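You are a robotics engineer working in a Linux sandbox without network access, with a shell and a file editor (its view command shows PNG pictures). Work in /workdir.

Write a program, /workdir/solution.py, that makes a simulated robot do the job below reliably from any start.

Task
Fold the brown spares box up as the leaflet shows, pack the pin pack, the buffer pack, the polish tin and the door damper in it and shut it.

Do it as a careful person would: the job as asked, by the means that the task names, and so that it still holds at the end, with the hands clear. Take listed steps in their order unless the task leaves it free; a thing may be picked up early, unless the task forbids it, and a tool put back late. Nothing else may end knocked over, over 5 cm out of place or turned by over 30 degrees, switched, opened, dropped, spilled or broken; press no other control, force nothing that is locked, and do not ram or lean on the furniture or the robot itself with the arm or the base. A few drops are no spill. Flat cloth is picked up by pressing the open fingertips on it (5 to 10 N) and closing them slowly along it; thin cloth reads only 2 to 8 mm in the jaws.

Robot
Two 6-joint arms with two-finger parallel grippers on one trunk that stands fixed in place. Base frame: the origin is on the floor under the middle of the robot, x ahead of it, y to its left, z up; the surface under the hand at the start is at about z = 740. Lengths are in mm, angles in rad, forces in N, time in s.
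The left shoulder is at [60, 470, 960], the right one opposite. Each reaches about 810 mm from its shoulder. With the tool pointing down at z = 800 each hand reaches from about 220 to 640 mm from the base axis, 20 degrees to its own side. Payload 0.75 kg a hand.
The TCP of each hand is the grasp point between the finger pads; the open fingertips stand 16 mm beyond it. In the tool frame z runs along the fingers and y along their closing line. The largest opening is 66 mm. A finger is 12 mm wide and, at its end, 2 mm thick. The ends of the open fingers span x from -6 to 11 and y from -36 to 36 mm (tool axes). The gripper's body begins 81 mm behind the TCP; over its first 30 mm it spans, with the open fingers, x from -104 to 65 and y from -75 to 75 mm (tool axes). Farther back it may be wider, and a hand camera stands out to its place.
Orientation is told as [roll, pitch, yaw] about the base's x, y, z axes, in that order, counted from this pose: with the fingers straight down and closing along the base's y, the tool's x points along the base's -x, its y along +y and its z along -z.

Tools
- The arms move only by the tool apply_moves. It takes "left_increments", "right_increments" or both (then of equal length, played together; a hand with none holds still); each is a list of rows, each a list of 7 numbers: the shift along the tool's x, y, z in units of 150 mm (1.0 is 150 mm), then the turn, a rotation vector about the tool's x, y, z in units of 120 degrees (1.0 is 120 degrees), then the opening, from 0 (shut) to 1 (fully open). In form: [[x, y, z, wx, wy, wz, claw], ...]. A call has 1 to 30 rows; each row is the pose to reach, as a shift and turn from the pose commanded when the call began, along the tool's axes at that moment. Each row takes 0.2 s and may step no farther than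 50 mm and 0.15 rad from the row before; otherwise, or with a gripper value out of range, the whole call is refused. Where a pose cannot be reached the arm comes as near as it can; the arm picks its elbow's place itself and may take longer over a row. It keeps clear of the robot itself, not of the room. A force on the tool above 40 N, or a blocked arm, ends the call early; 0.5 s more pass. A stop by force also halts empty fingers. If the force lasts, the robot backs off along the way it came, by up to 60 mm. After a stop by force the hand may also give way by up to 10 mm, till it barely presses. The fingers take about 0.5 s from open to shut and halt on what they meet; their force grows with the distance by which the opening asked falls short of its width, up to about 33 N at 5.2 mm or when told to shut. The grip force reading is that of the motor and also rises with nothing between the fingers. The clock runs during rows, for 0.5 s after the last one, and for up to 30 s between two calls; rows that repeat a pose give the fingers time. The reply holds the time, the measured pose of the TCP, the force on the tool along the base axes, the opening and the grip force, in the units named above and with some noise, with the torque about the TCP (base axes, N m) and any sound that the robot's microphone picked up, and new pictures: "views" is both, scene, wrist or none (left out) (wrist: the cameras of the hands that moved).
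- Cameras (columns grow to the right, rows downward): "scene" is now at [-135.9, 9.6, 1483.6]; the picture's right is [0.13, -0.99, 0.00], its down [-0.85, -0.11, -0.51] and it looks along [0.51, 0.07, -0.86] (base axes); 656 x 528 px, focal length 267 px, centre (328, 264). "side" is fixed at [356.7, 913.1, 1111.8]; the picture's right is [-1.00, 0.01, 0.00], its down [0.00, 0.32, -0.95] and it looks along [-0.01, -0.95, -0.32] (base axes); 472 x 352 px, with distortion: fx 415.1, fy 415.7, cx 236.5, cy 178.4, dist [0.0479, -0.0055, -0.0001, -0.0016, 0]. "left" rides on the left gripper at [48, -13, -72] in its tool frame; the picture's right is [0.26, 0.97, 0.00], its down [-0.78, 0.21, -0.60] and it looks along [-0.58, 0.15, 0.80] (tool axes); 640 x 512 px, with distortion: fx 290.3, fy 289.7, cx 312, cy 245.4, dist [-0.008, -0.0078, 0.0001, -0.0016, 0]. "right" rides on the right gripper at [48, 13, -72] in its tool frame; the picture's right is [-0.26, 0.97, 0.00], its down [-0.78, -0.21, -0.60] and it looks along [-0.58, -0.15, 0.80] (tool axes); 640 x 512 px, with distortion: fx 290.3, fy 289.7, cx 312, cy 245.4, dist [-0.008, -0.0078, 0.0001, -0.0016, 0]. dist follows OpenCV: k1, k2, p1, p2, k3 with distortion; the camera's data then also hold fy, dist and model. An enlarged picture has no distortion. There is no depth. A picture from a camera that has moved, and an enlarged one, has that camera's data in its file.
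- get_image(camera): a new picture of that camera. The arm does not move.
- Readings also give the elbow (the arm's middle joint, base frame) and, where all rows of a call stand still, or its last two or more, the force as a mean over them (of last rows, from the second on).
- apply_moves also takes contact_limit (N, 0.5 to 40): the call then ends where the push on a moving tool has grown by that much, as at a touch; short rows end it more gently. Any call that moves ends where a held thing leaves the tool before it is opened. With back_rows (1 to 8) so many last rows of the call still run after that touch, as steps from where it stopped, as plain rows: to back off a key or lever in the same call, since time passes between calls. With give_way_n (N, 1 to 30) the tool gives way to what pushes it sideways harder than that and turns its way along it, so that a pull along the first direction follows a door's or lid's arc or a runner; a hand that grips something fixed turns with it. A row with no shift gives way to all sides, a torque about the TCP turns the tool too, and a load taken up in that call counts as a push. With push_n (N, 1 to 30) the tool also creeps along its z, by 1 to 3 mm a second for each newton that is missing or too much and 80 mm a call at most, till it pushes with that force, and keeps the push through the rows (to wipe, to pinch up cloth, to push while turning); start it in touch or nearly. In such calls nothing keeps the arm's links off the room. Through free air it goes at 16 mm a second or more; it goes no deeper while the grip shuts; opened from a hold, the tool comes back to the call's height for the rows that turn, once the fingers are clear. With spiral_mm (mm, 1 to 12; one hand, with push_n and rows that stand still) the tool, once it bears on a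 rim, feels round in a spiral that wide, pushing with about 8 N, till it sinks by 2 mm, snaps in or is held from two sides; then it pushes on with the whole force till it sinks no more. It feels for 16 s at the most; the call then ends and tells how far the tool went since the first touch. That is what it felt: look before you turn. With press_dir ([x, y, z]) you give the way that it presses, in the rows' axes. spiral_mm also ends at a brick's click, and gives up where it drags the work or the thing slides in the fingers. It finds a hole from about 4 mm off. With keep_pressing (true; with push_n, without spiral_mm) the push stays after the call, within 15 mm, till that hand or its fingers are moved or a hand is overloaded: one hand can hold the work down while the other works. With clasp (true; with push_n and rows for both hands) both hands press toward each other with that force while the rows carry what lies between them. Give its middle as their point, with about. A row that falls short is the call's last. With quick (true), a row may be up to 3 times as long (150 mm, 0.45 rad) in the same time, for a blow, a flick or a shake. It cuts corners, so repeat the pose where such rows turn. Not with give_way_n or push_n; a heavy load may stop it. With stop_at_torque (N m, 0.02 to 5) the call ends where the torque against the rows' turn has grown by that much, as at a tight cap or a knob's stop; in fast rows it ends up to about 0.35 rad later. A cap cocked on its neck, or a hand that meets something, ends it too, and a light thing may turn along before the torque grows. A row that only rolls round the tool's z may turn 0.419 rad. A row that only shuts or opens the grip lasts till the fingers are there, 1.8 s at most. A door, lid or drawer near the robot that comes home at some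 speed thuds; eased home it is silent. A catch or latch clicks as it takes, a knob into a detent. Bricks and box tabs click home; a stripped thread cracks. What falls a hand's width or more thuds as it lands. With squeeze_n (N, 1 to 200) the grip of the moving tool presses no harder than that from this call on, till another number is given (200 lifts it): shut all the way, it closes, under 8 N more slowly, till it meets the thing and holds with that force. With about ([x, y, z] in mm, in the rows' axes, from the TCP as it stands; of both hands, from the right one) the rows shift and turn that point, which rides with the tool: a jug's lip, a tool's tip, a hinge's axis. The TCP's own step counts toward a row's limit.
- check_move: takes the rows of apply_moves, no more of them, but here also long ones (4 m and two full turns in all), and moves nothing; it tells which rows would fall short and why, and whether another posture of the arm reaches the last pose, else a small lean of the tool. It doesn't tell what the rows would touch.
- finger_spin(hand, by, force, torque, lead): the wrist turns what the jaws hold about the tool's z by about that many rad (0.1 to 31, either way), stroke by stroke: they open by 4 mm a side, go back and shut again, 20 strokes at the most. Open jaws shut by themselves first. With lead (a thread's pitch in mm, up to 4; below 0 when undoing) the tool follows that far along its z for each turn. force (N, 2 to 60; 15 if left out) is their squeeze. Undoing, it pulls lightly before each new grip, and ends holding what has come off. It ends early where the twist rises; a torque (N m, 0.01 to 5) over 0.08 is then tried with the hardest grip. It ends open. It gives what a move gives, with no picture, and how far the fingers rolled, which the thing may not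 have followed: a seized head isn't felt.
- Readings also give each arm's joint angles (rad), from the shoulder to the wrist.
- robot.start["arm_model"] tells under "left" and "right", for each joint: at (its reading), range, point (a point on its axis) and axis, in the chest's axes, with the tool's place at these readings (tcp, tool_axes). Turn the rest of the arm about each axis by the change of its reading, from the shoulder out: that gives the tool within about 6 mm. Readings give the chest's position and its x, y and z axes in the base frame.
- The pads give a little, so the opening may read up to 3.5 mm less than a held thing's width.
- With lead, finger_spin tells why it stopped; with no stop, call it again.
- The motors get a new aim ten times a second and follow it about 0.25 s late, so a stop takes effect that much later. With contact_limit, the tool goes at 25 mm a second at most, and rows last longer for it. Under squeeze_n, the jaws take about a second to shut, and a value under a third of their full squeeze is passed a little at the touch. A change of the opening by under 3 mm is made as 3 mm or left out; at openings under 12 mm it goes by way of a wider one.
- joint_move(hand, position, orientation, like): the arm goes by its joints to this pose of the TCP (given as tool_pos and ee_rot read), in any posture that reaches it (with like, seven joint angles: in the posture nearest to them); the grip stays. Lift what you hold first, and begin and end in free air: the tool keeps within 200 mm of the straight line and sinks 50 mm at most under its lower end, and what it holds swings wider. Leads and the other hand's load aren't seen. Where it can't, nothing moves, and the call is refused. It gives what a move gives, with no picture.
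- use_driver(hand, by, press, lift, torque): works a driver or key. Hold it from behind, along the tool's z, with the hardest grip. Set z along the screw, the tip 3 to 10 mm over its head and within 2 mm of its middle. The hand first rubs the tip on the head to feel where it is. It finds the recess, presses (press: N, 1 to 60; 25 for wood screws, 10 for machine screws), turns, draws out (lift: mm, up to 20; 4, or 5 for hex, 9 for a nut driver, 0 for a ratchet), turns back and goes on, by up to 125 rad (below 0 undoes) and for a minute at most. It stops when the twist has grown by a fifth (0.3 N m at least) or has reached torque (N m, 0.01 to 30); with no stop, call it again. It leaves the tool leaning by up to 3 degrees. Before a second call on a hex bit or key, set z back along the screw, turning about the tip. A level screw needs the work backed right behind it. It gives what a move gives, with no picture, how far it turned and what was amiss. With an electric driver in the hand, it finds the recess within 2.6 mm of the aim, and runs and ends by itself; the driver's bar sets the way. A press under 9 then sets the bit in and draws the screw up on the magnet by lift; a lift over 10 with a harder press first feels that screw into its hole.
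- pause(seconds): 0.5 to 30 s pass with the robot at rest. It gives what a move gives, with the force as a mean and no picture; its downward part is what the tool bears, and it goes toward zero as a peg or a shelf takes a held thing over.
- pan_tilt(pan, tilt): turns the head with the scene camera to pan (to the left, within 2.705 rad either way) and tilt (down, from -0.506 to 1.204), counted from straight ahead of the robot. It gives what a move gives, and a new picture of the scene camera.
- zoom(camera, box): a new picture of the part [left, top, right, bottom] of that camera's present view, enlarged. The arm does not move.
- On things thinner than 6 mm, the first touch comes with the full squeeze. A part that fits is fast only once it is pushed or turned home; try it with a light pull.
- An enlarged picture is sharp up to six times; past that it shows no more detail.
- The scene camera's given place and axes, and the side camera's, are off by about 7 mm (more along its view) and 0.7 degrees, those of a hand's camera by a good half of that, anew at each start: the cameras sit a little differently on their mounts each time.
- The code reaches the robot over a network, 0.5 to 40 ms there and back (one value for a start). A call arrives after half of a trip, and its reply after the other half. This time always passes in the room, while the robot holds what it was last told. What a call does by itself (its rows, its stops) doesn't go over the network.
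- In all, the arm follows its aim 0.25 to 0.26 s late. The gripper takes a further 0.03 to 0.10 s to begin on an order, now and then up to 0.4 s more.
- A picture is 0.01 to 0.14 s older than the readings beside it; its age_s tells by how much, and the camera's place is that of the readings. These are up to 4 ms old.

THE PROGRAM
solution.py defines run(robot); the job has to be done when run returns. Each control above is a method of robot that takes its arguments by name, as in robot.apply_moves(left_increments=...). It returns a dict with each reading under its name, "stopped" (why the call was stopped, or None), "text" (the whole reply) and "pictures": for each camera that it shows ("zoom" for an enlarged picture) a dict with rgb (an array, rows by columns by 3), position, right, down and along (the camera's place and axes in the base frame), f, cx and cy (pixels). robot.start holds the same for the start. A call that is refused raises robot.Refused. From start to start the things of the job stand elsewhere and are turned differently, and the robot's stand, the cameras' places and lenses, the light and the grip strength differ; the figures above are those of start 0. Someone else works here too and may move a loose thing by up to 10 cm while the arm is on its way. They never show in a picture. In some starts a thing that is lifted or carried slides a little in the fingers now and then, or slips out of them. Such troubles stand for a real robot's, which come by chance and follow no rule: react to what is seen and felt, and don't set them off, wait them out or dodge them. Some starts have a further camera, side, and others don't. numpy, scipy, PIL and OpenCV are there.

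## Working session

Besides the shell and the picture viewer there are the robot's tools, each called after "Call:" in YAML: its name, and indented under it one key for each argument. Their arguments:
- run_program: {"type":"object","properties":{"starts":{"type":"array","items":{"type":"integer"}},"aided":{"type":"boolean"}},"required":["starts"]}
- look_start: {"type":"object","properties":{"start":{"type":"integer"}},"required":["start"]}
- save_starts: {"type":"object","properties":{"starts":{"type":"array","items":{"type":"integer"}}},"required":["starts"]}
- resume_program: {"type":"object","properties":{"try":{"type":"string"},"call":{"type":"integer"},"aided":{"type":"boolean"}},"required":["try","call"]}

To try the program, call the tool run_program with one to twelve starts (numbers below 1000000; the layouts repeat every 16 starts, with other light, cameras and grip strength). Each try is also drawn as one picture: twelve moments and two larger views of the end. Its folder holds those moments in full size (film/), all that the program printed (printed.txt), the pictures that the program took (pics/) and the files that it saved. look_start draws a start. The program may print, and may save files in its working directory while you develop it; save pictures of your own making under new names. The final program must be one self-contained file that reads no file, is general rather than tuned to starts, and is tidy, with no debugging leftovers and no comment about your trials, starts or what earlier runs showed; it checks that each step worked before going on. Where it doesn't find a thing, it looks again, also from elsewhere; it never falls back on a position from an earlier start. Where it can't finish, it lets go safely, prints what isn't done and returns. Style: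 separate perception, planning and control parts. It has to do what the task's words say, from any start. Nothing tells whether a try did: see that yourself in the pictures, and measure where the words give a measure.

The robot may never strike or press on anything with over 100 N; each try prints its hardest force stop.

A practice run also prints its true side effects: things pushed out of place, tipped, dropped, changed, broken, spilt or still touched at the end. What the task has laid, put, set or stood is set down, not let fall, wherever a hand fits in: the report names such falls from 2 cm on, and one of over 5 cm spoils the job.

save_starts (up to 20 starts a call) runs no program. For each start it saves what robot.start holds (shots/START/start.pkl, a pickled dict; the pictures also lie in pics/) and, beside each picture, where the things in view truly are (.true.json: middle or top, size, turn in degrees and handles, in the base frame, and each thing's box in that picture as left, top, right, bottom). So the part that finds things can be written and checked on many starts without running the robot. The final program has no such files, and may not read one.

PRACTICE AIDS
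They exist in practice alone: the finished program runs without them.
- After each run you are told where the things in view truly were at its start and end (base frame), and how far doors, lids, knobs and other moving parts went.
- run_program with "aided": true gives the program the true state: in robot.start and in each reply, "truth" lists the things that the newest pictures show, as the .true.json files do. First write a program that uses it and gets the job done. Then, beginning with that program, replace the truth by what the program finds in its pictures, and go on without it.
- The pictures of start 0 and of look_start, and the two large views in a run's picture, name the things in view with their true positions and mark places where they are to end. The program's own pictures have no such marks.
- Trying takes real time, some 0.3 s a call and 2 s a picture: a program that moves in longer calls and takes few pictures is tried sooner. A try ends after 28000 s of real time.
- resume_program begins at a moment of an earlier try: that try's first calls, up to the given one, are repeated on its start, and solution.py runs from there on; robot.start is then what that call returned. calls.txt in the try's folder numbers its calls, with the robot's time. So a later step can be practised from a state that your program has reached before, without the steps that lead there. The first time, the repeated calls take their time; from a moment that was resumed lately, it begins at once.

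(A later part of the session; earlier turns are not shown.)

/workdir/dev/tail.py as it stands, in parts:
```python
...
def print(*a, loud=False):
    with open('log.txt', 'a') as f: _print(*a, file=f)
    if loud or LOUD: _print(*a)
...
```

```bash
cd /workdir && sed -n 120,290p src/c_control.py
```

```text
        options = []
        for roll in (0, 2, -2):
            q, miss = self.chain.solve(p, R, vec(0.7, 0.33, 1.72, 0, 0.89, roll))
            q[5] = (q[5] + np.pi) % (2 * np.pi) - np.pi
            options.append((miss + abs(q[3]) + 10 * (q[2] < 0), q - self.offset))
        return min(options, key=lambda option: option[0])[1]

    def strain(self, q, F):
        """How far the commands must lie beyond the joints to push with the force F."""
        return self.chain.jacobian(q + self.offset)[2][:3].T @ F / 1000 / STIFFNESS

    def plan(self, aims, step, swing):
        """Joint commands and openings that lead through the aims in spite of friction."""
        last, rows = self.aim, []
        q = self.joints(last.p, last.R, self.q)
        reached = q if last.F.any() else self.q
        base = self.sent - self.strain(q, last.F)
        for aim in aims:
            aim = Aim(*[old if new is None else new for old, new in zip(last, aim)])
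            w = to_vector(last.R.T @ aim.R)
            n = int(np.ceil(max(norm(aim.p - last.p) / step, norm(w) / swing, norm(aim.F - last.F) / 5, 0.01)))
            for f in np.arange(1, n + 1) / n:
                q = self.joints(last.p + f * (aim.p - last.p), last.R @ to_matrix(f * w), q)
                change = q - reached
                moves = np.abs(change) > vec(1, 1, 1.5, 3, 3, 4) / 1000
                low, high = self.chain.slack(q)
                new = np.where(moves, q + np.where(change > 0, high, low), base)
                strain = self.strain(q, last.F + f * (aim.F - last.F))
                if moves[1] and abs(new[1] - base[1] - change[1]) > 0.015:
                    # The shoulder turns back: its slack is taken up in a row of its own.
                    base[1] = new[1] - change[1]
                    rows.append((base + strain, rows[-1][1] if rows else last.w))
                base, reached = new, np.where(moves, q, reached)
                rows.append((base + strain, last.w + f * (aim.w - last.w)))
            last = aim
        self.aim = last
        return rows

    def route(self, p, R, w=None, floor=lambda p: 0):
        """Aims along a line that keeps above the floor, with the wrist turning the way its joints allow."""
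        first, last = self.joints(self.aim.p, self.aim.R, self.q), self.posture(p, R)
        n = int(max(np.abs(last - first).max() / 0.13, norm(p - self.aim.p) / 38)) + 1
        aims = []
        for f in np.arange(1, n) / n:
            at, Q = self.aim.p + f * (p - self.aim.p), self.chain.pose(first + f * (last - first) + self.offset)[1]
            at[2] = max(at[2], floor(at))
            aims.append(Aim(self.within_reach(at, Q), Q))
        return aims + [Aim(p, R, w)]


class Hands:
    """Moves both arms, keeping count of the poses that they were told."""

    def __init__(self, robot):
        self.robot = robot
        self.left, self.right = self.both = [Arm(robot.start, name) for name in ("left", "right")]
        self.adrift = True
        self.clicks = 0

    def take(self, reply):
        for arm in self.both:
            if arm.name + "_joint angles" in reply:
                arm.read(reply)
        self.clicks += sum(line.count("click") for line in reply["text"].splitlines() if "heard" in line)
        return reply

    def wait(self, seconds):
        self.take(self.robot.pause(seconds=seconds))

    def resync(self):
        """After a stop, tells each arm its aim outright, so that the count of what it was told is true again."""
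        for arm in self.both if self.adrift else ():
            q = arm.posture(arm.aim.p, arm.aim.R)
            p, R = arm.chain.pose(q)
            self.take(self.robot.joint_move(hand=arm.name, position=(p - R @ TIP).tolist(),
                                            orientation=Rotation.from_matrix(R @ DOWN).as_euler("xyz").tolist(),
                                            like=np.insert(q, 2, 0).tolist()))
            arm.sent = q
        self.adrift = False

    @staticmethod
    def divided(arm, script):
        """The commands within the joints' limits, in steps that the robot accepts."""
        rows, q0, w0 = [], arm.sent, arm.claw
        for q, w in script:
            q = np.clip(q, arm.chain.limits[0] + 0.03, arm.chain.limits[1] - 0.03)
            (p0, R0), (p1, R1) = arm.chain.pose(q0), arm.chain.pose(q)
            n = int(np.ceil(max(norm(p1 - p0) / 43, norm(to_vector(R0.T @ R1)) / 0.14, 0.01)))
            rows += [(q0 + (q - q0) * i / n, w0 + (w - w0) * i / n) for i in range(1, n + 1)]
            q0, w0 = q, w
        return rows

    @staticmethod
    def increments(arm, rows):
        p0, R0 = arm.chain.pose(arm.sent)
        poses = [(*arm.chain.pose(q), w) for q, w in rows]
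        return [np.r_[R0.T @ (p - R @ TIP - p0 + R0 @ TIP) / 150, to_vector(R0.T @ R) / np.radians(120),
                      np.clip(w / OPEN, 0, 1)].tolist() for p, R, w in poses]

    def play(self, scripts, rest=0, **options):
        """Sends joint commands as rows, followed by so many rows at rest."""
        scripts = {arm: self.divided(arm, script) for arm, script in scripts.items()}
        count = max(map(len, scripts.values())) + rest
        for first in range(0, count, 30):
            parts = {arm: [rows[min(i, len(rows) - 1)] for i in range(first, min(first + 30, count))]
                     for arm, rows in scripts.items()}
            call = {arm.name + "_increments": self.increments(arm, rows) for arm, rows in parts.items()}
            reply = self.take(self.robot.apply_moves(**call, **options))
            for arm, rows in parts.items():
                arm.sent, arm.claw = rows[-1]
            astray = [arm for arm in self.both if reply["stopped"] or f"{arm.name} hand out of reach" in reply["text"]]
            if astray:
                self.adrift = True
                for arm in astray:
                    arm.sent = arm.q
                    arm.rebase()
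                reason = reply["stopped"] or "a hand fell short of its aim"
                raise (Slip if "left the tool" in reason else Trouble)(reason)

    def move(self, paths, step=20, swing=0.1, **options):
        self.play({arm: arm.plan(aims, step, swing) for arm, aims in paths.items()}, **options)

    def settle(self, *arms, within=1.0):
        """Takes out what error friction has left."""
        for _ in range(4):
            scripts = {}
            for arm in arms:
                if norm(arm.pose()[0] - arm.aim.p) > within:
                    error = arm.joints(arm.aim.p, arm.aim.R, arm.q) - arm.q
                    low, high = arm.chain.slack(arm.q)
                    lead = np.where(error > 0, np.maximum(high, arm.sent - arm.q), np.minimum(low, arm.sent - arm.q))
                    moves = np.abs(error) > vec(1, 1, 1.5, 3, 3, 6) / 1000
                    scripts[arm] = [(np.where(moves, arm.q + lead + error, arm.sent), arm.claw)]
            if scripts:
                self.play(scripts)

    def grip(self, arm, squeeze, aim=Aim(w=0)):
        """Shuts the fingers; tells their opening once they have come to rest."""
        self.move({arm: [aim]}, rest=3, squeeze_n=squeeze)
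        for _ in range(6):
            before = arm.width
            self.wait(0.5)
            if before - arm.width < 0.6:
                break
        return arm.width

    def bear(self, arm, force, tries=4):
        """Makes a fingertip that rests on something press straight down with this force."""
        for _ in range(tries):
            error = arm.force - force * Z
            if abs(error[2]) < 3 and norm(error[:2]) < 6:
                break
            error *= (0.6, 0.6, 0.9)
            self.play({arm: [(arm.sent + arm.strain(arm.q, error * min(1, 12 / norm(error))), arm.claw)]}, rest=2)
        arm.aim = arm.aim._replace(p=arm.pose()[0], F=-force * Z)

    def relax(self, *arms):
        pushing = [arm for arm in arms if arm.aim.F.any()]
        if pushing:
            self.move({arm: [Aim(F=ZERO)] for arm in pushing})
        for arm in arms:
            arm.rebase()

    def rise(self, *arms, height=TABLE + 115):
        self.relax(*arms)
        paths = {arm: [Aim(arm.within_reach(vec(*arm.aim.p[:2], height), arm.aim.R))]
                 for arm in arms if arm.aim.p[2] < height - 10}
        if paths:
            self.move(paths)
```

```bash
cd /workdir && sed -n 358,385p src/e_job.py; sed -n 483,594p src/e_job.py; paste <(sed -n 300,390p runs/129_start277/calls.txt) <(sed -n 308,398p runs/121_start261/calls.txt) <(sed -n 298,388p runs/121_start260/calls.txt) | sed 's/apply_moves/m/g'
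```

```text
    # Folding

    def lean_on(self, holder, push):
        """The holding hand's push, with a level part that takes up that of the other hand."""
        return [Aim(F=Z * holder.aim.F[2] + push)]

    def catch_edge(self, arm, holder, cut, length, lean, push):
        """Sets the outer finger on the table and presses it against a panel's edge; tells where it finds them."""
        hands = self.hands
        hands.settle(arm)
        hands.move({arm: [cut.aim(length + 5, -1.5, lean), Aim(F=-3 * Z)]}, step=4, rest=2)
        hands.bear(arm, 5, tries=2)
        z = cut.outer_finger(arm)[1]
        hands.move({arm: [cut.aim(length, z, lean, push=(0, -5)), cut.aim(length, z, lean, push=(-push, -4))],
                    holder: self.lean_on(holder, cut.n * push * 0.6)}, step=3, rest=2)
        return vec(cut.outer_finger(arm)[0] - length, z)

    def ease_off(self, arm, holder):
        self.hands.move({arm: [Aim(F=ZERO)], holder: self.lean_on(holder, ZERO)})
        arm.rebase()

    def raise_panel(self, arm, holder, cut, angle, length, lean, pushes):
        """Drags a panel up by its edge; a flat one is first bent a little, so that the finger gets under it."""
        hands = self.hands
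        self.travel({arm: cut.aim(length + 5, 110, lean)})
        # From the head, a panel that is raised by a little can look like one that is raised by much.
        if angle > 60 and shows_card(self.sight.from_hand(arm), cut.line(0.75 * length)):
        hands.move({holder: [grip(12, e, 24, 27), grip(12, e - 6, 24, 100)]})

    def fold_front(self):
        hinges = {"front wall": 95, "wall top": 100}, {"wall top": 100, "inner wall": 110}
        self.persist(lambda: self.angle("front wall") > 24, self.raise_front_wall, *hinges, tries=4)
        self.hands.clicks = 0
        self.persist(lambda: self.box.locked, self.lock_front_wall, *hinges, tries=5)

    def lock_front_wall(self):
        """The click of the tabs tells that they hold; once it has been heard, the wall is only pressed home."""
        if not self.hands.clicks:
            self.roll_front_wall()
        self.seat_tabs()

    def hold_base(self):
        """Presses the base down with the right hand; tells the section across the front wall's hinge."""
        box = self.bring("walls")
        point = box.at(0, 52, CARD / 2)
        self.press(self.right, point, stance(self.right, [point], -box.V, 42), 18)
        return Section(box.at(0, -81.5), -box.V, Y)

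    def raise_front_wall(self):
        hands, arm, holder, cut = self.hands, self.left, self.right, self.hold_base()
        self.raise_panel(arm, holder, cut, self.angle("front wall"), 107, 12, (14, 10))
        hands.move({arm: [cut.aim(8, 91, 12, push=(-4, 0))]}, step=5, rest=5)
        hands.move({arm: [cut.aim(100, 85, 12)], holder: self.lean_on(holder, ZERO)})

    def roll_front_wall(self):
        hands, arm, cut = self.hands, self.left, self.hold_base()
        rolled = self.angle("wall top") + self.angle("inner wall")
        if rolled > 50 and self.angle("front wall") + rolled > 130:
            self.straddle_front_wall(cut)
            way = [cut.aim(*aim) for aim in REROLL]
        else:
            self.bend_wall_top(cut)
            way = [cut.aim(*aim, finger=-1) for aim in ROLL]
        try:
            self.roll_inner_wall(way)
            self.pinch_inner_wall(cut)
            self.ease_tabs_in()
        finally:
            hands.relax(arm)
            hands.move({arm: [Aim(w=OPEN)]}, rest=2)
            hands.move({arm: [Aim(arm.aim.p + Z * 10)]}, squeeze_n=FULL_GRIP)
        hands.rise(arm)

    def bend_wall_top(self, cut):
        """Pushes the inner wall's edge until the front wall meets the ears and its top bends over them."""
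        hands, arm = self.hands, self.left
        d, z = cut.place(self.box.on("inner wall", 0, -188.5))
        self.travel({arm: cut.aim(d + 22, 125, 23, 30, finger=-1)})
        hands.move({arm: [cut.aim(d + 22, z - 24, 23, 30, finger=-1)]})
        hands.settle(arm, within=2)
        hands.move({arm: [cut.aim(d - 10, z - 12, 23, 40, (-2, 2), -1),
                          *(cut.aim(*aim, finger=-1) for aim in UPRIGHT)]}, step=6)
        hands.move({arm: [cut.aim(*aim, finger=-1) for aim in BEND]}, step=4)

    def straddle_front_wall(self, cut):
        """Sets a partly rolled wall upright with the outer finger; one that still stands may spring back any time."""
        hands, arm = self.hands, self.left
        first = min(self.angle("front wall"), 50) - 15
        self.travel({arm: cut.aim(polar(46, first)[0] + 8, 110, 45, 54)})
        hands.move({arm: [cut.aim(*polar(46, first) + (8, 0), 45, 54)]})
        hands.settle(arm, within=2)
        hands.move({arm: [cut.aim(*polar(43, angle) + 1, 45, 50, (-3, 1)) for angle in np.linspace(first, 85, 4)]},
                   step=4)

    def roll_inner_wall(self, way):
        """Rolls the inner wall over the ears; that it comes off a finger on the way does no harm."""
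        for aim in way:
            with suppress(Slip):
                self.hands.move({self.left: [aim]}, step=4, rest=1)
            if norm(self.left.force) > 32:
                raise Trouble("the inner wall sticks")

    def pinch_inner_wall(self, cut):
        """Pinches the inner wall to the front wall, lifting it a little, so that its tabs slide over the base."""
        hands, arm = self.hands, self.left
        for _ in range(3):
            z = cut.place(arm.pose()[0])[1]
            for squeeze, pull, lift in PINCH:
                hands.move({arm: [cut.aim(-4, z + lift, 0, 0, (pull, 0))]}, rest=6, squeeze_n=squeeze)
                if arm.width < 14:
                    return
            hands.relax(arm)
            hands.move({arm: [Aim(w=34)]}, rest=2)
            arm.rebase()
            hands.move({arm: [cut.aim(-25, 4, 0, 34, (2, 0), -1)]}, step=4, rest=1)
        raise Trouble("the inner wall does not close")

    def ease_tabs_in(self):
        """Bears down on the pinched wall and lets the grip off by degrees, so that the tabs find their slots."""
        hands, arm = self.hands, self.left
        for squeeze in (18, 10, 7, 5, 3):
            if not hands.clicks:
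                hands.move({arm: [Aim()]}, rest=6, squeeze_n=squeeze)
                hands.bear(arm, 14)

    def seat_tabs(self):
        """Presses on the front wall until its tabs are home in their slots."""
        hands, arm, box = self.hands, self.left, self.box
        point = box.at(0, -77, 54)
        self.travel({arm: Aim(point + Z * 45, stance(arm, [point, point + Z * 45], box.V, 5), 0)})
        hands.move({arm: [Aim(point + Z * 10)]})
        self.touch_down({arm: point}, 16)
        if not hands.clicks:
            hands.bear(arm, 24)
        if hands.clicks:
            self.box = box.folded(LOCKED)

    def fold_back(self):
        self.persist(lambda: self.angle("back wall") > 14, self.raise_back_wall, {"back wall": 90, "lid": 60})
300 510.5 s m	308 526.5 s m	298 507.5 s m
301 513.2 s m	309 528.5 s m	299 508.4 s m
302 513.9 s m	310 532.9 s m	300 511.3 s m
303 516.0 s m	311 532.9 s zoom	301 513.0 s m
304 517.1 s m	312 542.3 s zoom	302 514.4 s m
305 518.3 s m	313 547.2 s m	303 516.3 s m
306 520.6 s m	314 547.2 s zoom	304 520.9 s m
307 527.1 s m	315 548.5 s m	305 520.9 s zoom
308 528.1 s m	316 549.2 s m	306 530.6 s zoom
309 531.0 s m	317 551.1 s m	307 535.7 s m
310 532.7 s m	318 552.2 s m	308 535.7 s zoom
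311 534.0 s m	319 555.2 s m	309 537.0 s m
312 536.0 s m	320 556.5 s m	310 537.8 s m
313 540.4 s m	321 557.2 s m	311 539.5 s m
314 540.4 s zoom	322 561.5 s m	312 540.6 s m
315 551.3 s zoom	323 564.0 s m	313 543.9 s m
316 556.0 s m	324 565.9 s m	314 545.2 s m
317 556.0 s zoom	325 567.1 s m	315 548.9 s m
318 557.4 s m	326 568.2 s m	316 551.6 s m
319 558.1 s m	327 569.5 s m	317 553.5 s m
320 559.8 s m	328 571.4 s m	318 554.7 s m
321 560.9 s m	329 572.7 s m	319 555.8 s m
322 563.7 s m	330 574.5 s m	320 557.1 s m
323 565.0 s m	331 577.2 s m	321 558.4 s m
324 568.8 s m	332 579.6 s m	322 559.7 s m
325 571.3 s m	333 581.5 s m	323 561.5 s m
326 573.7 s m	334 582.6 s m	324 563.7 s m
327 574.9 s m	335 583.8 s m	325 565.8 s m
328 576.0 s m	336 584.9 s m	326 567.9 s m
329 577.3 s m	337 586.8 s m	327 569.8 s m
330 579.1 s m	338 587.9 s m	328 570.9 s m
331 580.5 s m	339 589.0 s m	329 572.0 s m
332 582.3 s m	340 590.2 s m	330 573.1 s m
333 584.4 s m	341 592.1 s m	331 575.0 s m
334 586.3 s m	342 594.0 s m	332 576.2 s m
335 587.9 s m	343 595.9 s m	333 577.3 s m
336 589.4 s m	344 597.1 s m	334 578.4 s m
337 590.3 s m	345 597.8 s m	335 579.1 s m
338 592.3 s m	346 599.8 s m	336 581.0 s m
339 596.9 s m	347 604.3 s m	337 585.5 s m
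340 597.7 s joint_move	348 605.1 s joint_move	338 586.3 s joint_move
341 598.4 s joint_move	349 605.9 s joint_move	339 587.1 s joint_move
342 598.4 s zoom	350 605.9 s zoom	340 587.1 s zoom
343 608.6 s zoom	351 614.6 s zoom	341 598.1 s m
344 613.3 s m	352 619.3 s m	342 599.1 s m
345 613.3 s zoom	353 619.3 s zoom	343 599.8 s m
346 614.5 s m	354 620.5 s m	344 600.7 s m
347 615.2 s m	355 621.2 s m	345 601.5 s m
348 616.9 s m	356 622.0 s m	346 603.2 s m
349 618.1 s m	357 623.9 s m	347 604.5 s m
350 621.2 s m	358 625.0 s m	348 605.6 s m
351 622.7 s m	359 628.7 s m	349 608.8 s m
352 623.4 s m	360 630.2 s m	350 608.8 s zoom
353 624.2 s m	361 630.9 s m	351 609.0 s zoom
354 624.9 s m	362 635.0 s m	352 613.8 s m
355 628.8 s m	363 636.6 s m	353 613.8 s zoom
356 630.3 s m	364 638.0 s m	354 615.0 s m
357 631.6 s m	365 639.3 s m	355 615.9 s m
358 633.1 s m	366 640.7 s m	356 616.6 s m
359 634.4 s m	367 642.0 s m	357 617.5 s m
360 635.7 s m	368 643.3 s m	358 618.2 s m
361 637.2 s m	369 645.2 s m	359 620.1 s m
362 639.6 s m	370 646.8 s m	360 621.2 s m
363 641.7 s m	371 647.5 s m	361 622.3 s m
364 642.8 s m	372 649.3 s m	362 624.5 s m
365 644.7 s m	373 653.0 s m	363 626.1 s m
366 646.6 s m	374 654.1 s m	364 626.8 s m
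367 647.8 s m	375 654.8 s m	365 627.6 s m
368 649.3 s m	376 656.7 s m	366 628.3 s m
369 650.2 s m	377 657.9 s m	367 630.2 s m
370 651.9 s m	378 659.2 s m	368 631.3 s m
371 656.0 s m	379 661.1 s m	369 632.4 s m
372 657.1 s m	380 665.5 s m	370 634.6 s m
373 657.8 s m	381 665.5 s zoom	371 639.7 s m
374 658.7 s m	382 665.8 s zoom	372 640.8 s m
375 659.5 s m	383 670.6 s m	373 643.1 s m
376 660.2 s m	384 670.7 s zoom	374 648.9 s m
377 662.1 s m	385 671.9 s m	375 653.8 s m
378 663.2 s m	386 672.6 s m	376 658.5 s m
379 664.5 s m	387 674.6 s m	377 660.1 s m
380 666.5 s m	388 675.8 s m	378 662.1 s m
381 670.8 s m	389 676.9 s m	379 666.4 s m
382 671.6 s joint_move	390 679.3 s m	380 666.4 s zoom
383 672.4 s joint_move	391 680.9 s m	381 669.7 s zoom
384 672.4 s zoom	392 681.6 s m	382 670.1 s zoom
385 672.7 s zoom	393 682.3 s m	383 673.9 s m
386 676.8 s m	394 683.0 s m	384 673.9 s zoom
387 676.8 s zoom	395 683.8 s m	385 674.7 s m
388 677.7 s m	396 685.7 s m	386 675.5 s m
389 679.0 s m	397 686.8 s m	387 676.2 s m
390 679.7 s m	398 687.9 s m	388 677.0 s m
```

```bash
cd /workdir && cat > dev/sheet.py <<'EOF'
import sys, glob
from PIL import Image, ImageDraw
def pics(run):
    return sorted(glob.glob(f'/workdir/runs/{run}/pics/*.png'), key=lambda f: int(f.split('/')[-1].split('_')[0]))
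def sheet(files, out, cols=5, w=310):
    h = w * 528 // 656
    im = Image.new('RGB', (cols * w, -(-len(files) // cols) * h))
    for i, f in enumerate(files):
        p = Image.open(f).convert('RGB').resize((w, h))
        ImageDraw.Draw(p).text((4, 4), f.split('/')[-3][-3:] + ' ' + f.split('/')[-1], fill=(255, 255, 0))
        im.paste(p, (i % cols * w, i // cols * h))
    im.save(out)
EOF
PYTHONPATH=dev python3 - <<'EOF'
from sheet import *
fs = pics('129_start282'); k = [i for i, f in enumerate(fs) if 'left' in f and i > 40]
sheet(fs[k[0]+2:k[0]+2+30], 'pics/rec282.png', cols=6, w=270)
EOF
```

```text
(no output)
```

View /workdir/pics/rec282.png

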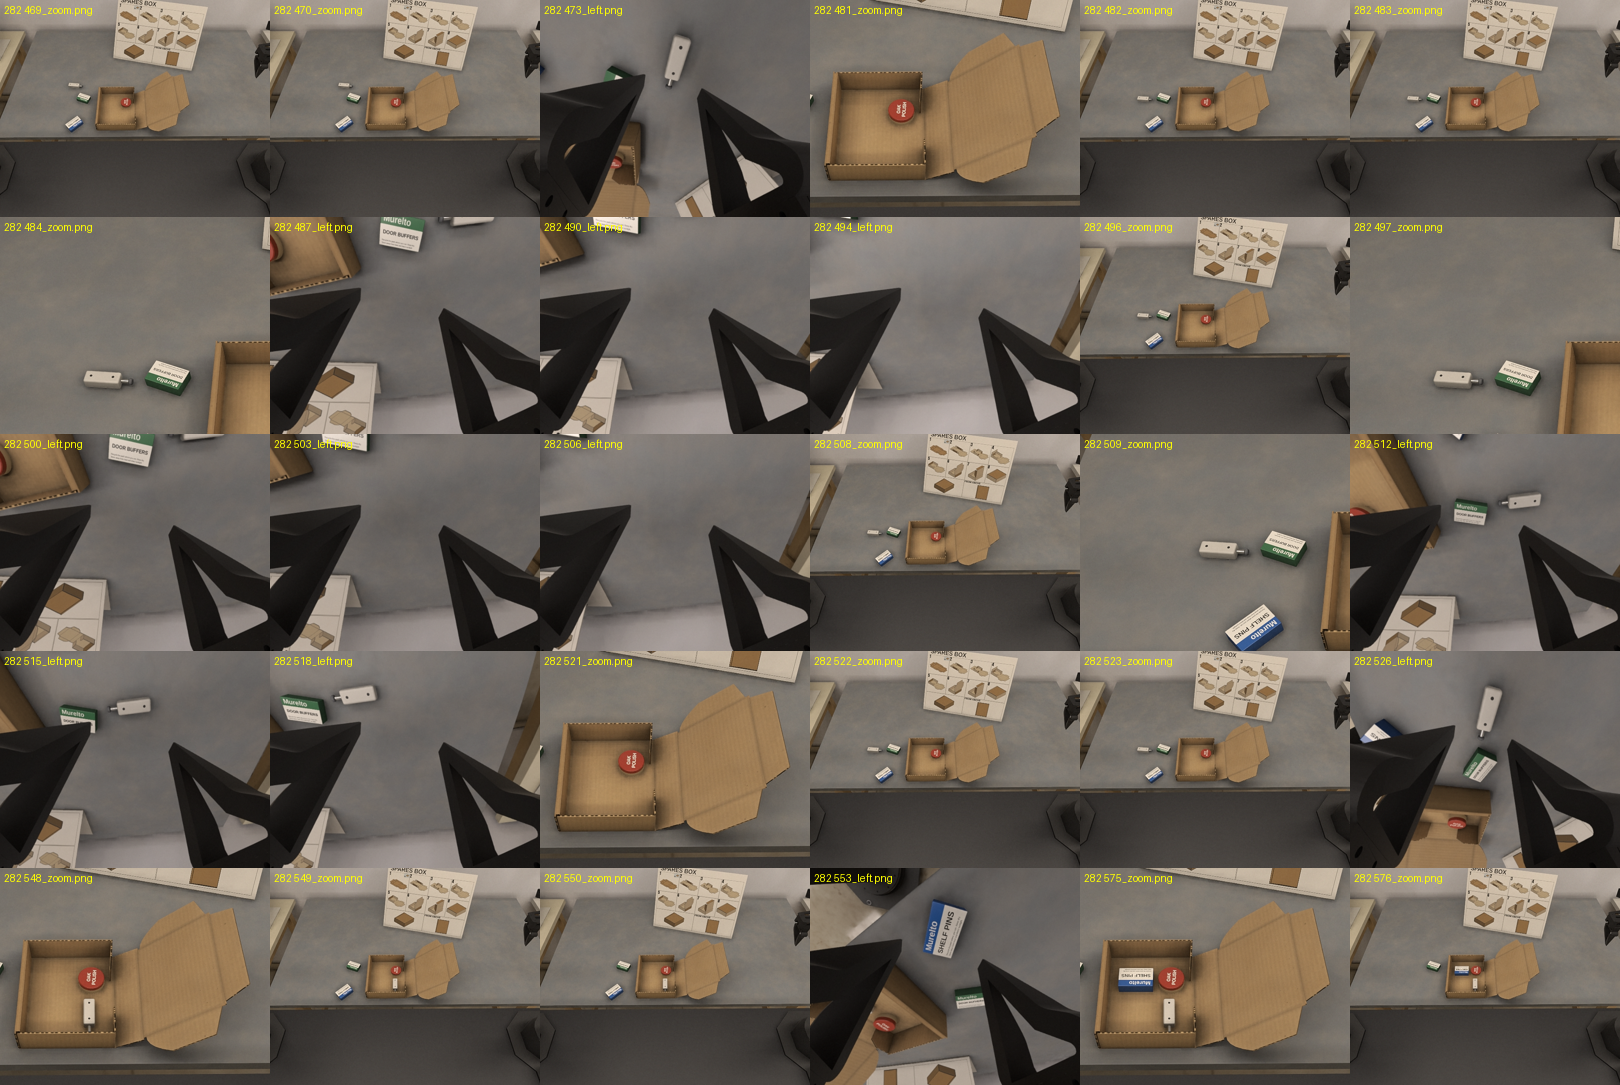

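```bash
cd /workdir && PYTHONPATH=dev python3 - <<'EOF'
from sheet import *
fs = pics('129_start277'); k = [i for i, f in enumerate(fs) if 'left' in f and i > 40]
sel = [fs[j] for i in k for j in (i, i + 1)]
fs = pics('129_start284'); k = [i for i, f in enumerate(fs) if 'left' in f and i > 24]
sel += [fs[j] for i in k[:5] for j in (i, i + 1)]
sheet(sel, 'pics/rec277.png', cols=5, w=300)
for s in range(274, 286):
    fs = pics(f'129_start{s}'); n = lambda f: int(f.split('/')[-1].split('_')[0])
    print(s, [(n(f), n(fs[i + 1]) - n(f)) for i, f in enumerate(fs[:-1]) if 'zoom' not in f and i > 24])
EOF
```

```text
274 [(81, 15), (487, 22), (514, 19), (538, 20), (563, 19)]
275 [(84, 22), (111, 15), (131, 27), (472, 21), (517, 17), (540, 17), (562, 23)]
276 [(84, 23), (461, 18), (484, 21), (510, 17), (532, 17)]
277 [(80, 20), (495, 20), (520, 20), (545, 13), (563, 14), (582, 18)]
278 [(80, 18), (103, 20), (467, 17), (490, 14), (509, 20), (534, 16)]
279 [(166, 20), (461, 21), (487, 24), (517, 21), (543, 18), (709, 13)]
280 [(83, 22), (185, 19), (305, 14), (487, 19), (530, 24), (559, 20), (584, 15)]
281 [(80, 19), (104, 19), (127, 19), (487, 19), (511, 20), (536, 22), (563, 17)]
282 [(81, 19), (450, 18), (473, 8), (487, 3), (490, 4), (494, 2), (500, 3), (503, 3), (506, 2), (512, 3), (515, 3), (518, 3), (526, 22), (553, 22), (580, 13)]
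283 [(403, 21), (429, 18), (452, 16), (473, 14)]
284 [(84, 3), (90, 16), (110, 17), (222, 24), (521, 2), (542, 20), (567, 17), (589, 15), (610, 25)]
285 [(83, 15), (444, 20), (469, 14), (488, 17), (511, 22)]
```

View /workdir/pics/rec277.png

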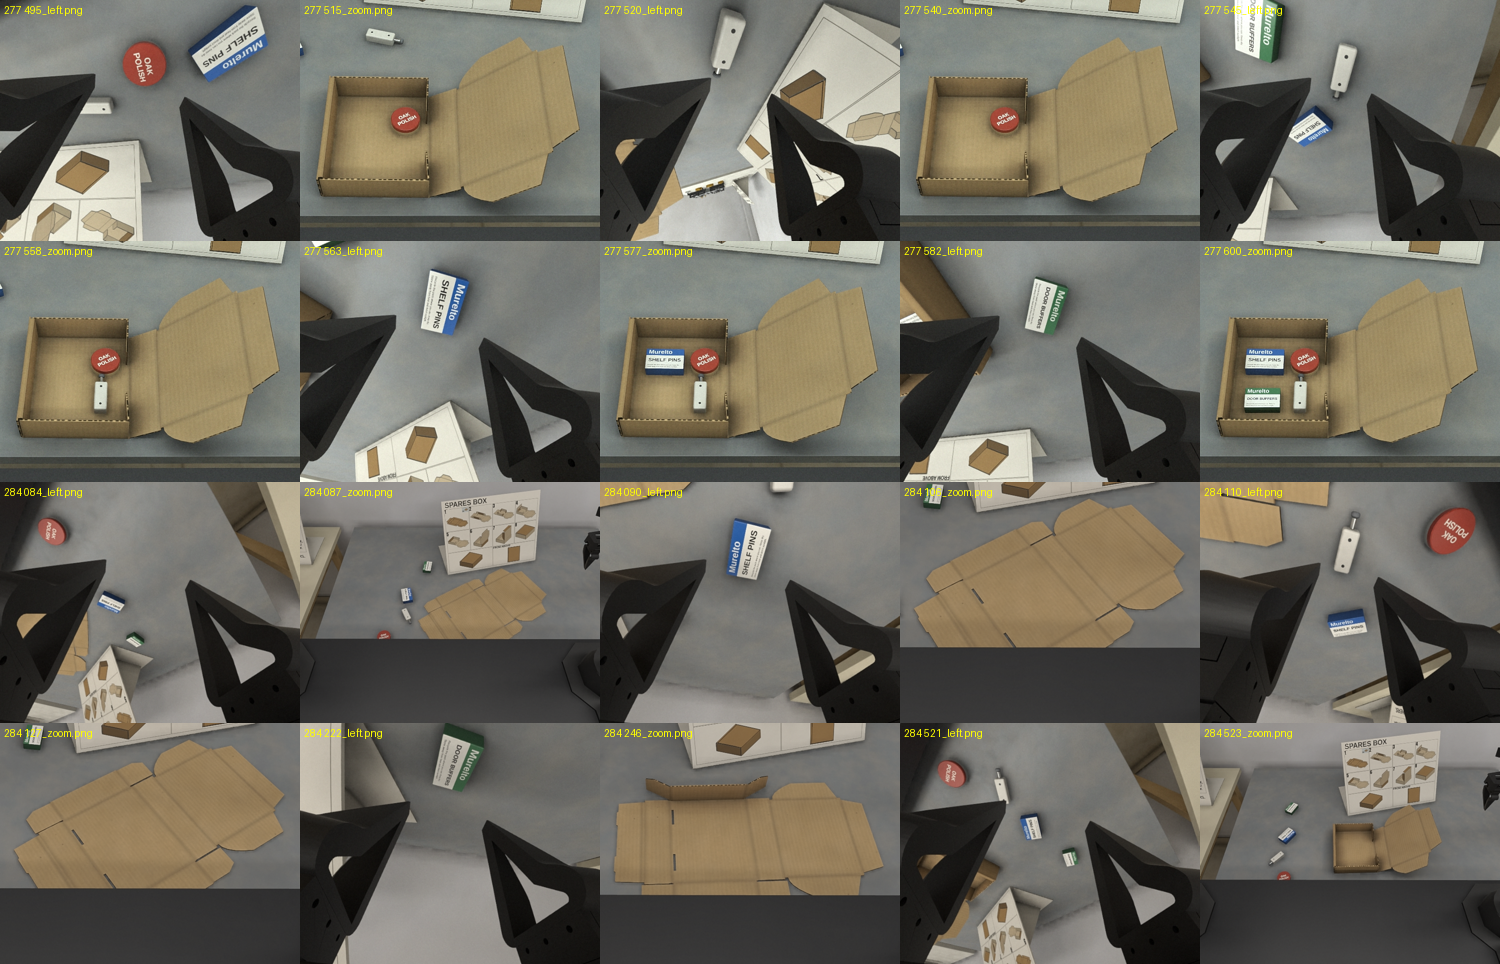

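```bash
cd /workdir && cmp solution.py runs/129_start274/solution.py && sed -n 1,22p solution.py && grep -n "#" solution.py | cut -c1-150
```

```text
"""Folds a mailer box as its leaflet shows, packs four things in it and shuts it.

Parts: geometry and the model of the box, perception, control, planning, and the steps of the job.
Lengths are in mm and forces in N; hinge angles, yaws and leans are in degrees.
"""
from collections import Counter, namedtuple
from contextlib import suppress
from copy import copy
from functools import cached_property
from itertools import product

import cv2
import numpy as np
from scipy import ndimage
from scipy.optimize import differential_evolution, least_squares
from scipy.spatial.transform import Rotation

# ---------------------------------------------------------------- geometry

X, Y, Z = np.eye(3)
ZERO = np.zeros(3)
TABLE = 740.0
18:# ---------------------------------------------------------------- geometry
101:# ---------------------------------------------------------------- the box and its contents
223:# Creasing a side wall hard may bend its ears backward, down to this angle.
225:# The hinges that go on giving way under the lid's weight.
227:# The hinges that are fixed once the tabs are in their slots.
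231:# Each thing's size, its length with what sticks out at either end, how far its colour runs down its sides,
232:# and its place in the box: u, v and the turn of its long side from v.
276:# ---------------------------------------------------------------- perception
725:# ---------------------------------------------------------------- control
734:# The point between the fingertips, the tool's axes, the opening and the push; None leaves one as it is.
871:                    # The shoulder turns back: its slack is taken up in a row of its own.
1013:# ---------------------------------------------------------------- planning
1015:# How far above a thing's underside the fingertips take it.
1017:# The robot's own plate, and the outermost points of a hand in its axes, counted from the fingertips.
1022:# Where the base is to lie for a step: its y, its best, least and greatest x, how far the table must reach in
1023:# towards the robot from its middle, and how far out a hand needs room beside which v.
1236:    # Straight over the front wall and down behind it, so that it passes over nothing that is packed.
1340:# ---------------------------------------------------------------- the job
1343:# The outer finger's way while it drags a panel up by its edge: d and z in panel lengths, and the share of its push.
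1345:# The inner finger's way while it sets the front wall upright, bends its top over and rolls the inner wall in:
1346:# d, z, the lean, the opening and the push.
1351:# The outer finger's way while it keeps a wall upright that was partly rolled before.
1354:# The squeeze, the outward pull and the lift with which the inner wall is pinched, as far as need be.
1356:# The lid's angle, and v and z of the finger that keeps the flap in, while the flap passes the front wall.
1399:    # Moving about
1454:    # Looking round
1530:    # Moving the box and the things
1696:    # Folding
1721:        # From the head, a panel that is raised by a little can look like one that is raised by much.
1960:    # Packing
1998:    # The lid
2032:            # The farther the hand reaches, the more it tilts and the more room it needs behind the ears.
```

Call:
run_program:
  starts: [286,287,288,289,290,291,292,293,294,295,296,297]
  aided: false

```text
start 286: the program ran to its end; ended at 1400 s after 820 calls; force stops 0; side effects: none; picture: runs/130_start286/film.png
truly, at the start (base frame, mm): brown spares box middle [274.0, -219.0, 741.0], turned 171.0 degrees; pin pack middle [258.0, 187.0, 750.0], turned 56.0 degrees; brown spares box inside top [273.0, -221.0, 743.0], turned 171.0 degrees; buffer pack middle [333.0, 53.0, 749.0], turned 57.0 degrees; polish tin middle [379.0, 201.0, 749.0], turned -129.0 degrees; door damper middle [465.0, 9.0, 748.0], turned 137.0 degrees; brown spares box left side middle [394.0, -239.0, 741.0], turned to 0.0 degrees (shut 90.0, open 0.0); brown spares box inner wall middle [299.0, -57.0, 741.0], turned to -0.0 degrees (shut 90.0, open 0.0); brown spares box left front ear middle [411.0, -132.0, 741.0], turned to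 -0.0 degrees (shut 90.0, open 0.0); brown spares box left back ear middle [377.0, -344.0, 741.0], turned to 0.0 degrees (shut 90.0, open 0.0); brown spares box front wall middle [290.0, -113.0, 741.0], turned to -0.0 degrees (shut 90.0, open 0.0); brown spares box wall top middle [295.0, -85.0, 741.0], turned to -0.0 degrees (shut 90.0, open 0.0); brown spares box back wall middle [257.0, -325.0, 741.0], turned to -0.0 degrees (shut 90.0, open 0.0); brown spares box left lid wing middle [350.0, -447.0, 741.0], turned to 0.0 degrees (shut 90.0, open 0.0); brown spares box lid middle [241.0, -426.0, 741.0], turned to 0.0 degrees (shut 90.0, open 0.0); leaflet middle [685.0, -143.0, 873.0], turned -76.0 degrees
truly, at the end (base frame, mm): brown spares box middle [381.0, 53.0, 741.0], turned -179.0 degrees; pin pack middle [418.0, 73.0, 753.0], turned 90.0 degrees; brown spares box inside top [381.0, 52.0, 743.0], turned -179.0 degrees; buffer pack middle [344.0, 75.0, 752.0], turned 91.0 degrees; polish tin middle [418.0, 10.0, 752.0], turned -174.0 degrees; door damper middle [339.0, 17.0, 751.0], turned -180.0 degrees; brown spares box wall top middle [381.0, 132.0, 793.0], turned to 81.4 degrees (shut 90.0, open 0.0); brown spares box front wall middle [381.0, 135.0, 767.0], turned to 89.5 degrees (shut 90.0, open 0.0); brown spares box inner wall middle [381.0, 128.0, 768.0], turned to 97.7 degrees (shut 90.0, open 0.0); brown spares box lid flap middle [381.0, 123.0, 767.0], turned to 85.7 degrees (shut 90.0, open 0.0); brown spares box left front ear middle [448.0, 132.0, 767.0], turned to 89.6 degrees (shut 90.0, open 0.0)
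truly, parts that move: brown spares box left side turns from 90 (shut) to 0 (open) degrees: 0 at the start, 0 to 149.9 on the way, 89.9 at the end; brown spares box inner wall turns from 90 (shut) to 0 (open) degrees: -0 at the start, -2.5 to 110.2 on the way, 97.7 at the end; brown spares box left front ear turns from 90 (shut) to 0 (open) degrees: -0 at the start, -40.5 to 148.3 on the way, 89.6 at the end; brown spares box left back ear turns from 90 (shut) to 0 (open) degrees: 0 at the start, -40.4 to 158.9 on the way, 89.5 at the end; brown spares box front wall turns from 90 (shut) to 0 (open) degrees: -0 at the start, -0 to 90.5 on the way, 89.5 at the end; brown spares box wall top turns from 90 (shut) to 0 (open) degrees: -0 at the start, -0.1 to 98.3 on the way, 81.4 at the end; brown spares box back wall turns from 90 (shut) to 0 (open) degrees: -0 at the start, -0.7 to 90.5 on the way, 87.7 at the end; brown spares box left lid wing turns from 90 (shut) to 0 (open) degrees: 0 at the start, 0 to 168.5 on the way, 99.5 at the end
The box is folded, packed and shut.

start 287: the program ran to its end; ended at 1327 s after 815 calls; force stops 0; side effects: none; picture: runs/130_start287/film.png
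truly, at the start (base frame, mm): brown spares box middle [400.0, -226.0, 741.0], turned -175.0 degrees; pin pack middle [499.0, 120.0, 750.0], turned -170.0 degrees; brown spares box inside top [400.0, -228.0, 743.0], turned -175.0 degrees; buffer pack middle [404.0, 95.0, 749.0], turned 66.0 degrees; polish tin middle [538.0, 20.0, 749.0], turned 140.0 degrees; door damper middle [277.0, 32.0, 748.0], turned -40.0 degrees; brown spares box right side middle [278.0, -237.0, 741.0], turned to 0.0 degrees (shut 90.0, open 0.0); brown spares box front wall middle [391.0, -120.0, 741.0], turned to -0.0 degrees (shut 90.0, open 0.0); brown spares box right front ear middle [269.0, -130.0, 741.0], turned to -0.0 degrees (shut 90.0, open 0.0); brown spares box wall top middle [388.0, -91.0, 741.0], turned to -0.0 degrees (shut 90.0, open 0.0); brown spares box back wall middle [409.0, -333.0, 741.0], turned to -0.0 degrees (shut 90.0, open 0.0); brown spares box inner wall middle [386.0, -63.0, 741.0], turned to -0.0 degrees (shut 90.0, open 0.0); brown spares box right back ear middle [287.0, -343.0, 741.0], turned to 0.0 degrees (shut 90.0, open 0.0); brown spares box left side middle [521.0, -216.0, 741.0], turned to 0.0 degrees (shut 90.0, open 0.0); brown spares box left front ear middle [512.0, -109.0, 741.0], turned to -0.0 degrees (shut 90.0, open 0.0); brown spares box left back ear middle [530.0, -323.0, 741.0], turned to 0.0 degrees (shut 90.0, open 0.0)
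truly, at the end (base frame, mm): brown spares box middle [384.0, 49.0, 741.0], turned 180.0 degrees; pin pack middle [420.0, 71.0, 753.0], turned 89.0 degrees; brown spares box inside top [384.0, 48.0, 743.0], turned 180.0 degrees; buffer pack middle [345.0, 75.0, 752.0], turned 89.0 degrees; polish tin middle [419.0, 11.0, 752.0], turned 99.0 degrees; door damper middle [359.0, 10.0, 751.0], turned 0.0 degrees; brown spares box wall top middle [384.0, 128.0, 793.0], turned to 82.6 degrees (shut 90.0, open 0.0); brown spares box right front ear middle [317.0, 128.0, 767.0], turned to 89.6 degrees (shut 90.0, open 0.0); brown spares box front wall middle [384.0, 131.0, 767.0], turned to 89.5 degrees (shut 90.0, open 0.0); brown spares box inner wall middle [384.0, 124.0, 768.0], turned to 96.6 degrees (shut 90.0, open 0.0); brown spares box lid flap middle [384.0, 119.0, 765.0], turned to 85.2 degrees (shut 90.0, open 0.0); leaflet middle [691.0, -297.0, 873.0], turned -85.0 degrees; brown spares box left front ear middle [452.0, 127.0, 767.0], turned to 89.6 degrees (shut 90.0, open 0.0)
truly, parts that move: brown spares box right side turns from 90 (shut) to 0 (open) degrees: 0 at the start, 0 to 153.2 on the way, 89.9 at the end; brown spares box front wall turns from 90 (shut) to 0 (open) degrees: -0 at the start, -0 to 90.5 on the way, 89.5 at the end; brown spares box right front ear turns from 90 (shut) to 0 (open) degrees: -0 at the start, -53.2 to 148.8 on the way, 89.6 at the end; brown spares box wall top turns from 90 (shut) to 0 (open) degrees: -0 at the start, -0.7 to 97.9 on the way, 82.6 at the end; brown spares box back wall turns from 90 (shut) to 0 (open) degrees: -0 at the start, -0.6 to 90.5 on the way, 87.7 at the end; brown spares box inner wall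 turns from 90 (shut) to 0 (open) degrees: -0 at the start, -0.4 to 109.6 on the way, 96.6 at the end; brown spares box right back ear turns from 90 (shut) to 0 (open) degrees: 0 at the start, -53.1 to 153.4 on the way, 89.5 at the end; brown spares box left side turns from 90 (shut) to 0 (open) degrees: 0 at the start, 0 to 154.8 on the way, 89.9 at the end
The box is folded, packed and shut.

start 288: the program ran to its end; ended at 1250 s after 726 calls; force stops 0; side effects: none; picture: runs/130_start288/film.png
truly, at the start (base frame, mm): brown spares box middle [424.0, -42.0, 741.0], turned -151.0 degrees; pin pack middle [620.0, 323.0, 750.0], turned -163.0 degrees; brown spares box inside top [425.0, -44.0, 743.0], turned -151.0 degrees; buffer pack middle [471.0, 300.0, 749.0], turned -161.0 degrees; polish tin middle [359.0, 349.0, 749.0], turned -180.0 degrees; door damper middle [298.0, 216.0, 748.0], turned -108.0 degrees; brown spares box right side middle [317.0, -101.0, 741.0], turned to 0.0 degrees (shut 90.0, open 0.0); brown spares box right front ear middle [265.0, -7.0, 741.0], turned to -0.0 degrees (shut 90.0, open 0.0); brown spares box front wall middle [373.0, 52.0, 741.0], turned to -0.0 degrees (shut 90.0, open 0.0); brown spares box wall top middle [359.0, 77.0, 741.0], turned to -0.0 degrees (shut 90.0, open 0.0); brown spares box inner wall middle [345.0, 102.0, 741.0], turned to -0.0 degrees (shut 90.0, open 0.0); brown spares box right back ear middle [368.0, -195.0, 741.0], turned to 0.0 degrees (shut 90.0, open 0.0); brown spares box back wall middle [476.0, -136.0, 741.0], turned to -0.0 degrees (shut 90.0, open 0.0); brown spares box left side middle [531.0, 16.0, 741.0], turned to 0.0 degrees (shut 90.0,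 open 0.0); brown spares box left front ear middle [480.0, 111.0, 741.0], turned to -0.0 degrees (shut 90.0, open 0.0); brown spares box left back ear middle [582.0, -77.0, 741.0], turned to 0.0 degrees (shut 90.0, open 0.0)
truly, at the end (base frame, mm): brown spares box middle [385.0, 52.0, 741.0], turned 179.0 degrees; pin pack middle [421.0, 74.0, 753.0], turned -91.0 degrees; brown spares box inside top [385.0, 51.0, 743.0], turned 179.0 degrees; buffer pack middle [347.0, 76.0, 752.0], turned -91.0 degrees; polish tin middle [421.0, 10.0, 752.0], turned 104.0 degrees; door damper middle [344.0, 14.0, 751.0], turned 180.0 degrees; brown spares box wall top middle [386.0, 131.0, 793.0], turned to 81.7 degrees (shut 90.0, open 0.0); brown spares box right front ear middle [319.0, 132.0, 767.0], turned to 89.6 degrees (shut 90.0, open 0.0); brown spares box front wall middle [386.0, 134.0, 767.0], turned to 89.5 degrees (shut 90.0, open 0.0); brown spares box inner wall middle [386.0, 127.0, 768.0], turned to 97.4 degrees (shut 90.0, open 0.0); brown spares box lid flap middle [386.0, 123.0, 765.0], turned to 85.3 degrees (shut 90.0, open 0.0); brown spares box left front ear middle [453.0, 130.0, 767.0], turned to 89.6 degrees (shut 90.0, open 0.0)
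truly, parts that move: brown spares box right side turns from 90 (shut) to 0 (open) degrees: 0 at the start, 0 to 158.1 on the way, 90 at the end; brown spares box right front ear turns from 90 (shut) to 0 (open) degrees: -0 at the start, -69.4 to 149.7 on the way, 89.6 at the end; brown spares box front wall turns from 90 (shut) to 0 (open) degrees: -0 at the start, -0 to 90.5 on the way, 89.5 at the end; brown spares box wall top turns from 90 (shut) to 0 (open) degrees: -0 at the start, -0.1 to 98 on the way, 81.7 at the end; brown spares box inner wall turns from 90 (shut) to 0 (open) degrees: -0 at the start, -1.6 to 109.5 on the way, 97.4 at the end; brown spares box right back ear turns from 90 (shut) to 0 (open) degrees: 0 at the start, -69.4 to 163 on the way, 89.9 at the end; brown spares box back wall turns from 90 (shut) to 0 (open) degrees: -0 at the start, -0.3 to 90.6 on the way, 87.7 at the end; brown spares box left side turns from 90 (shut) to 0 (open) degrees: 0 at the start, 0 to 156.3 on the way, 90.1 at the end
The box is folded, packed and shut.

start 289: the program ran to its end; ended at 1249 s after 741 calls; force stops 0; side effects: none; picture: runs/130_start289/film.png
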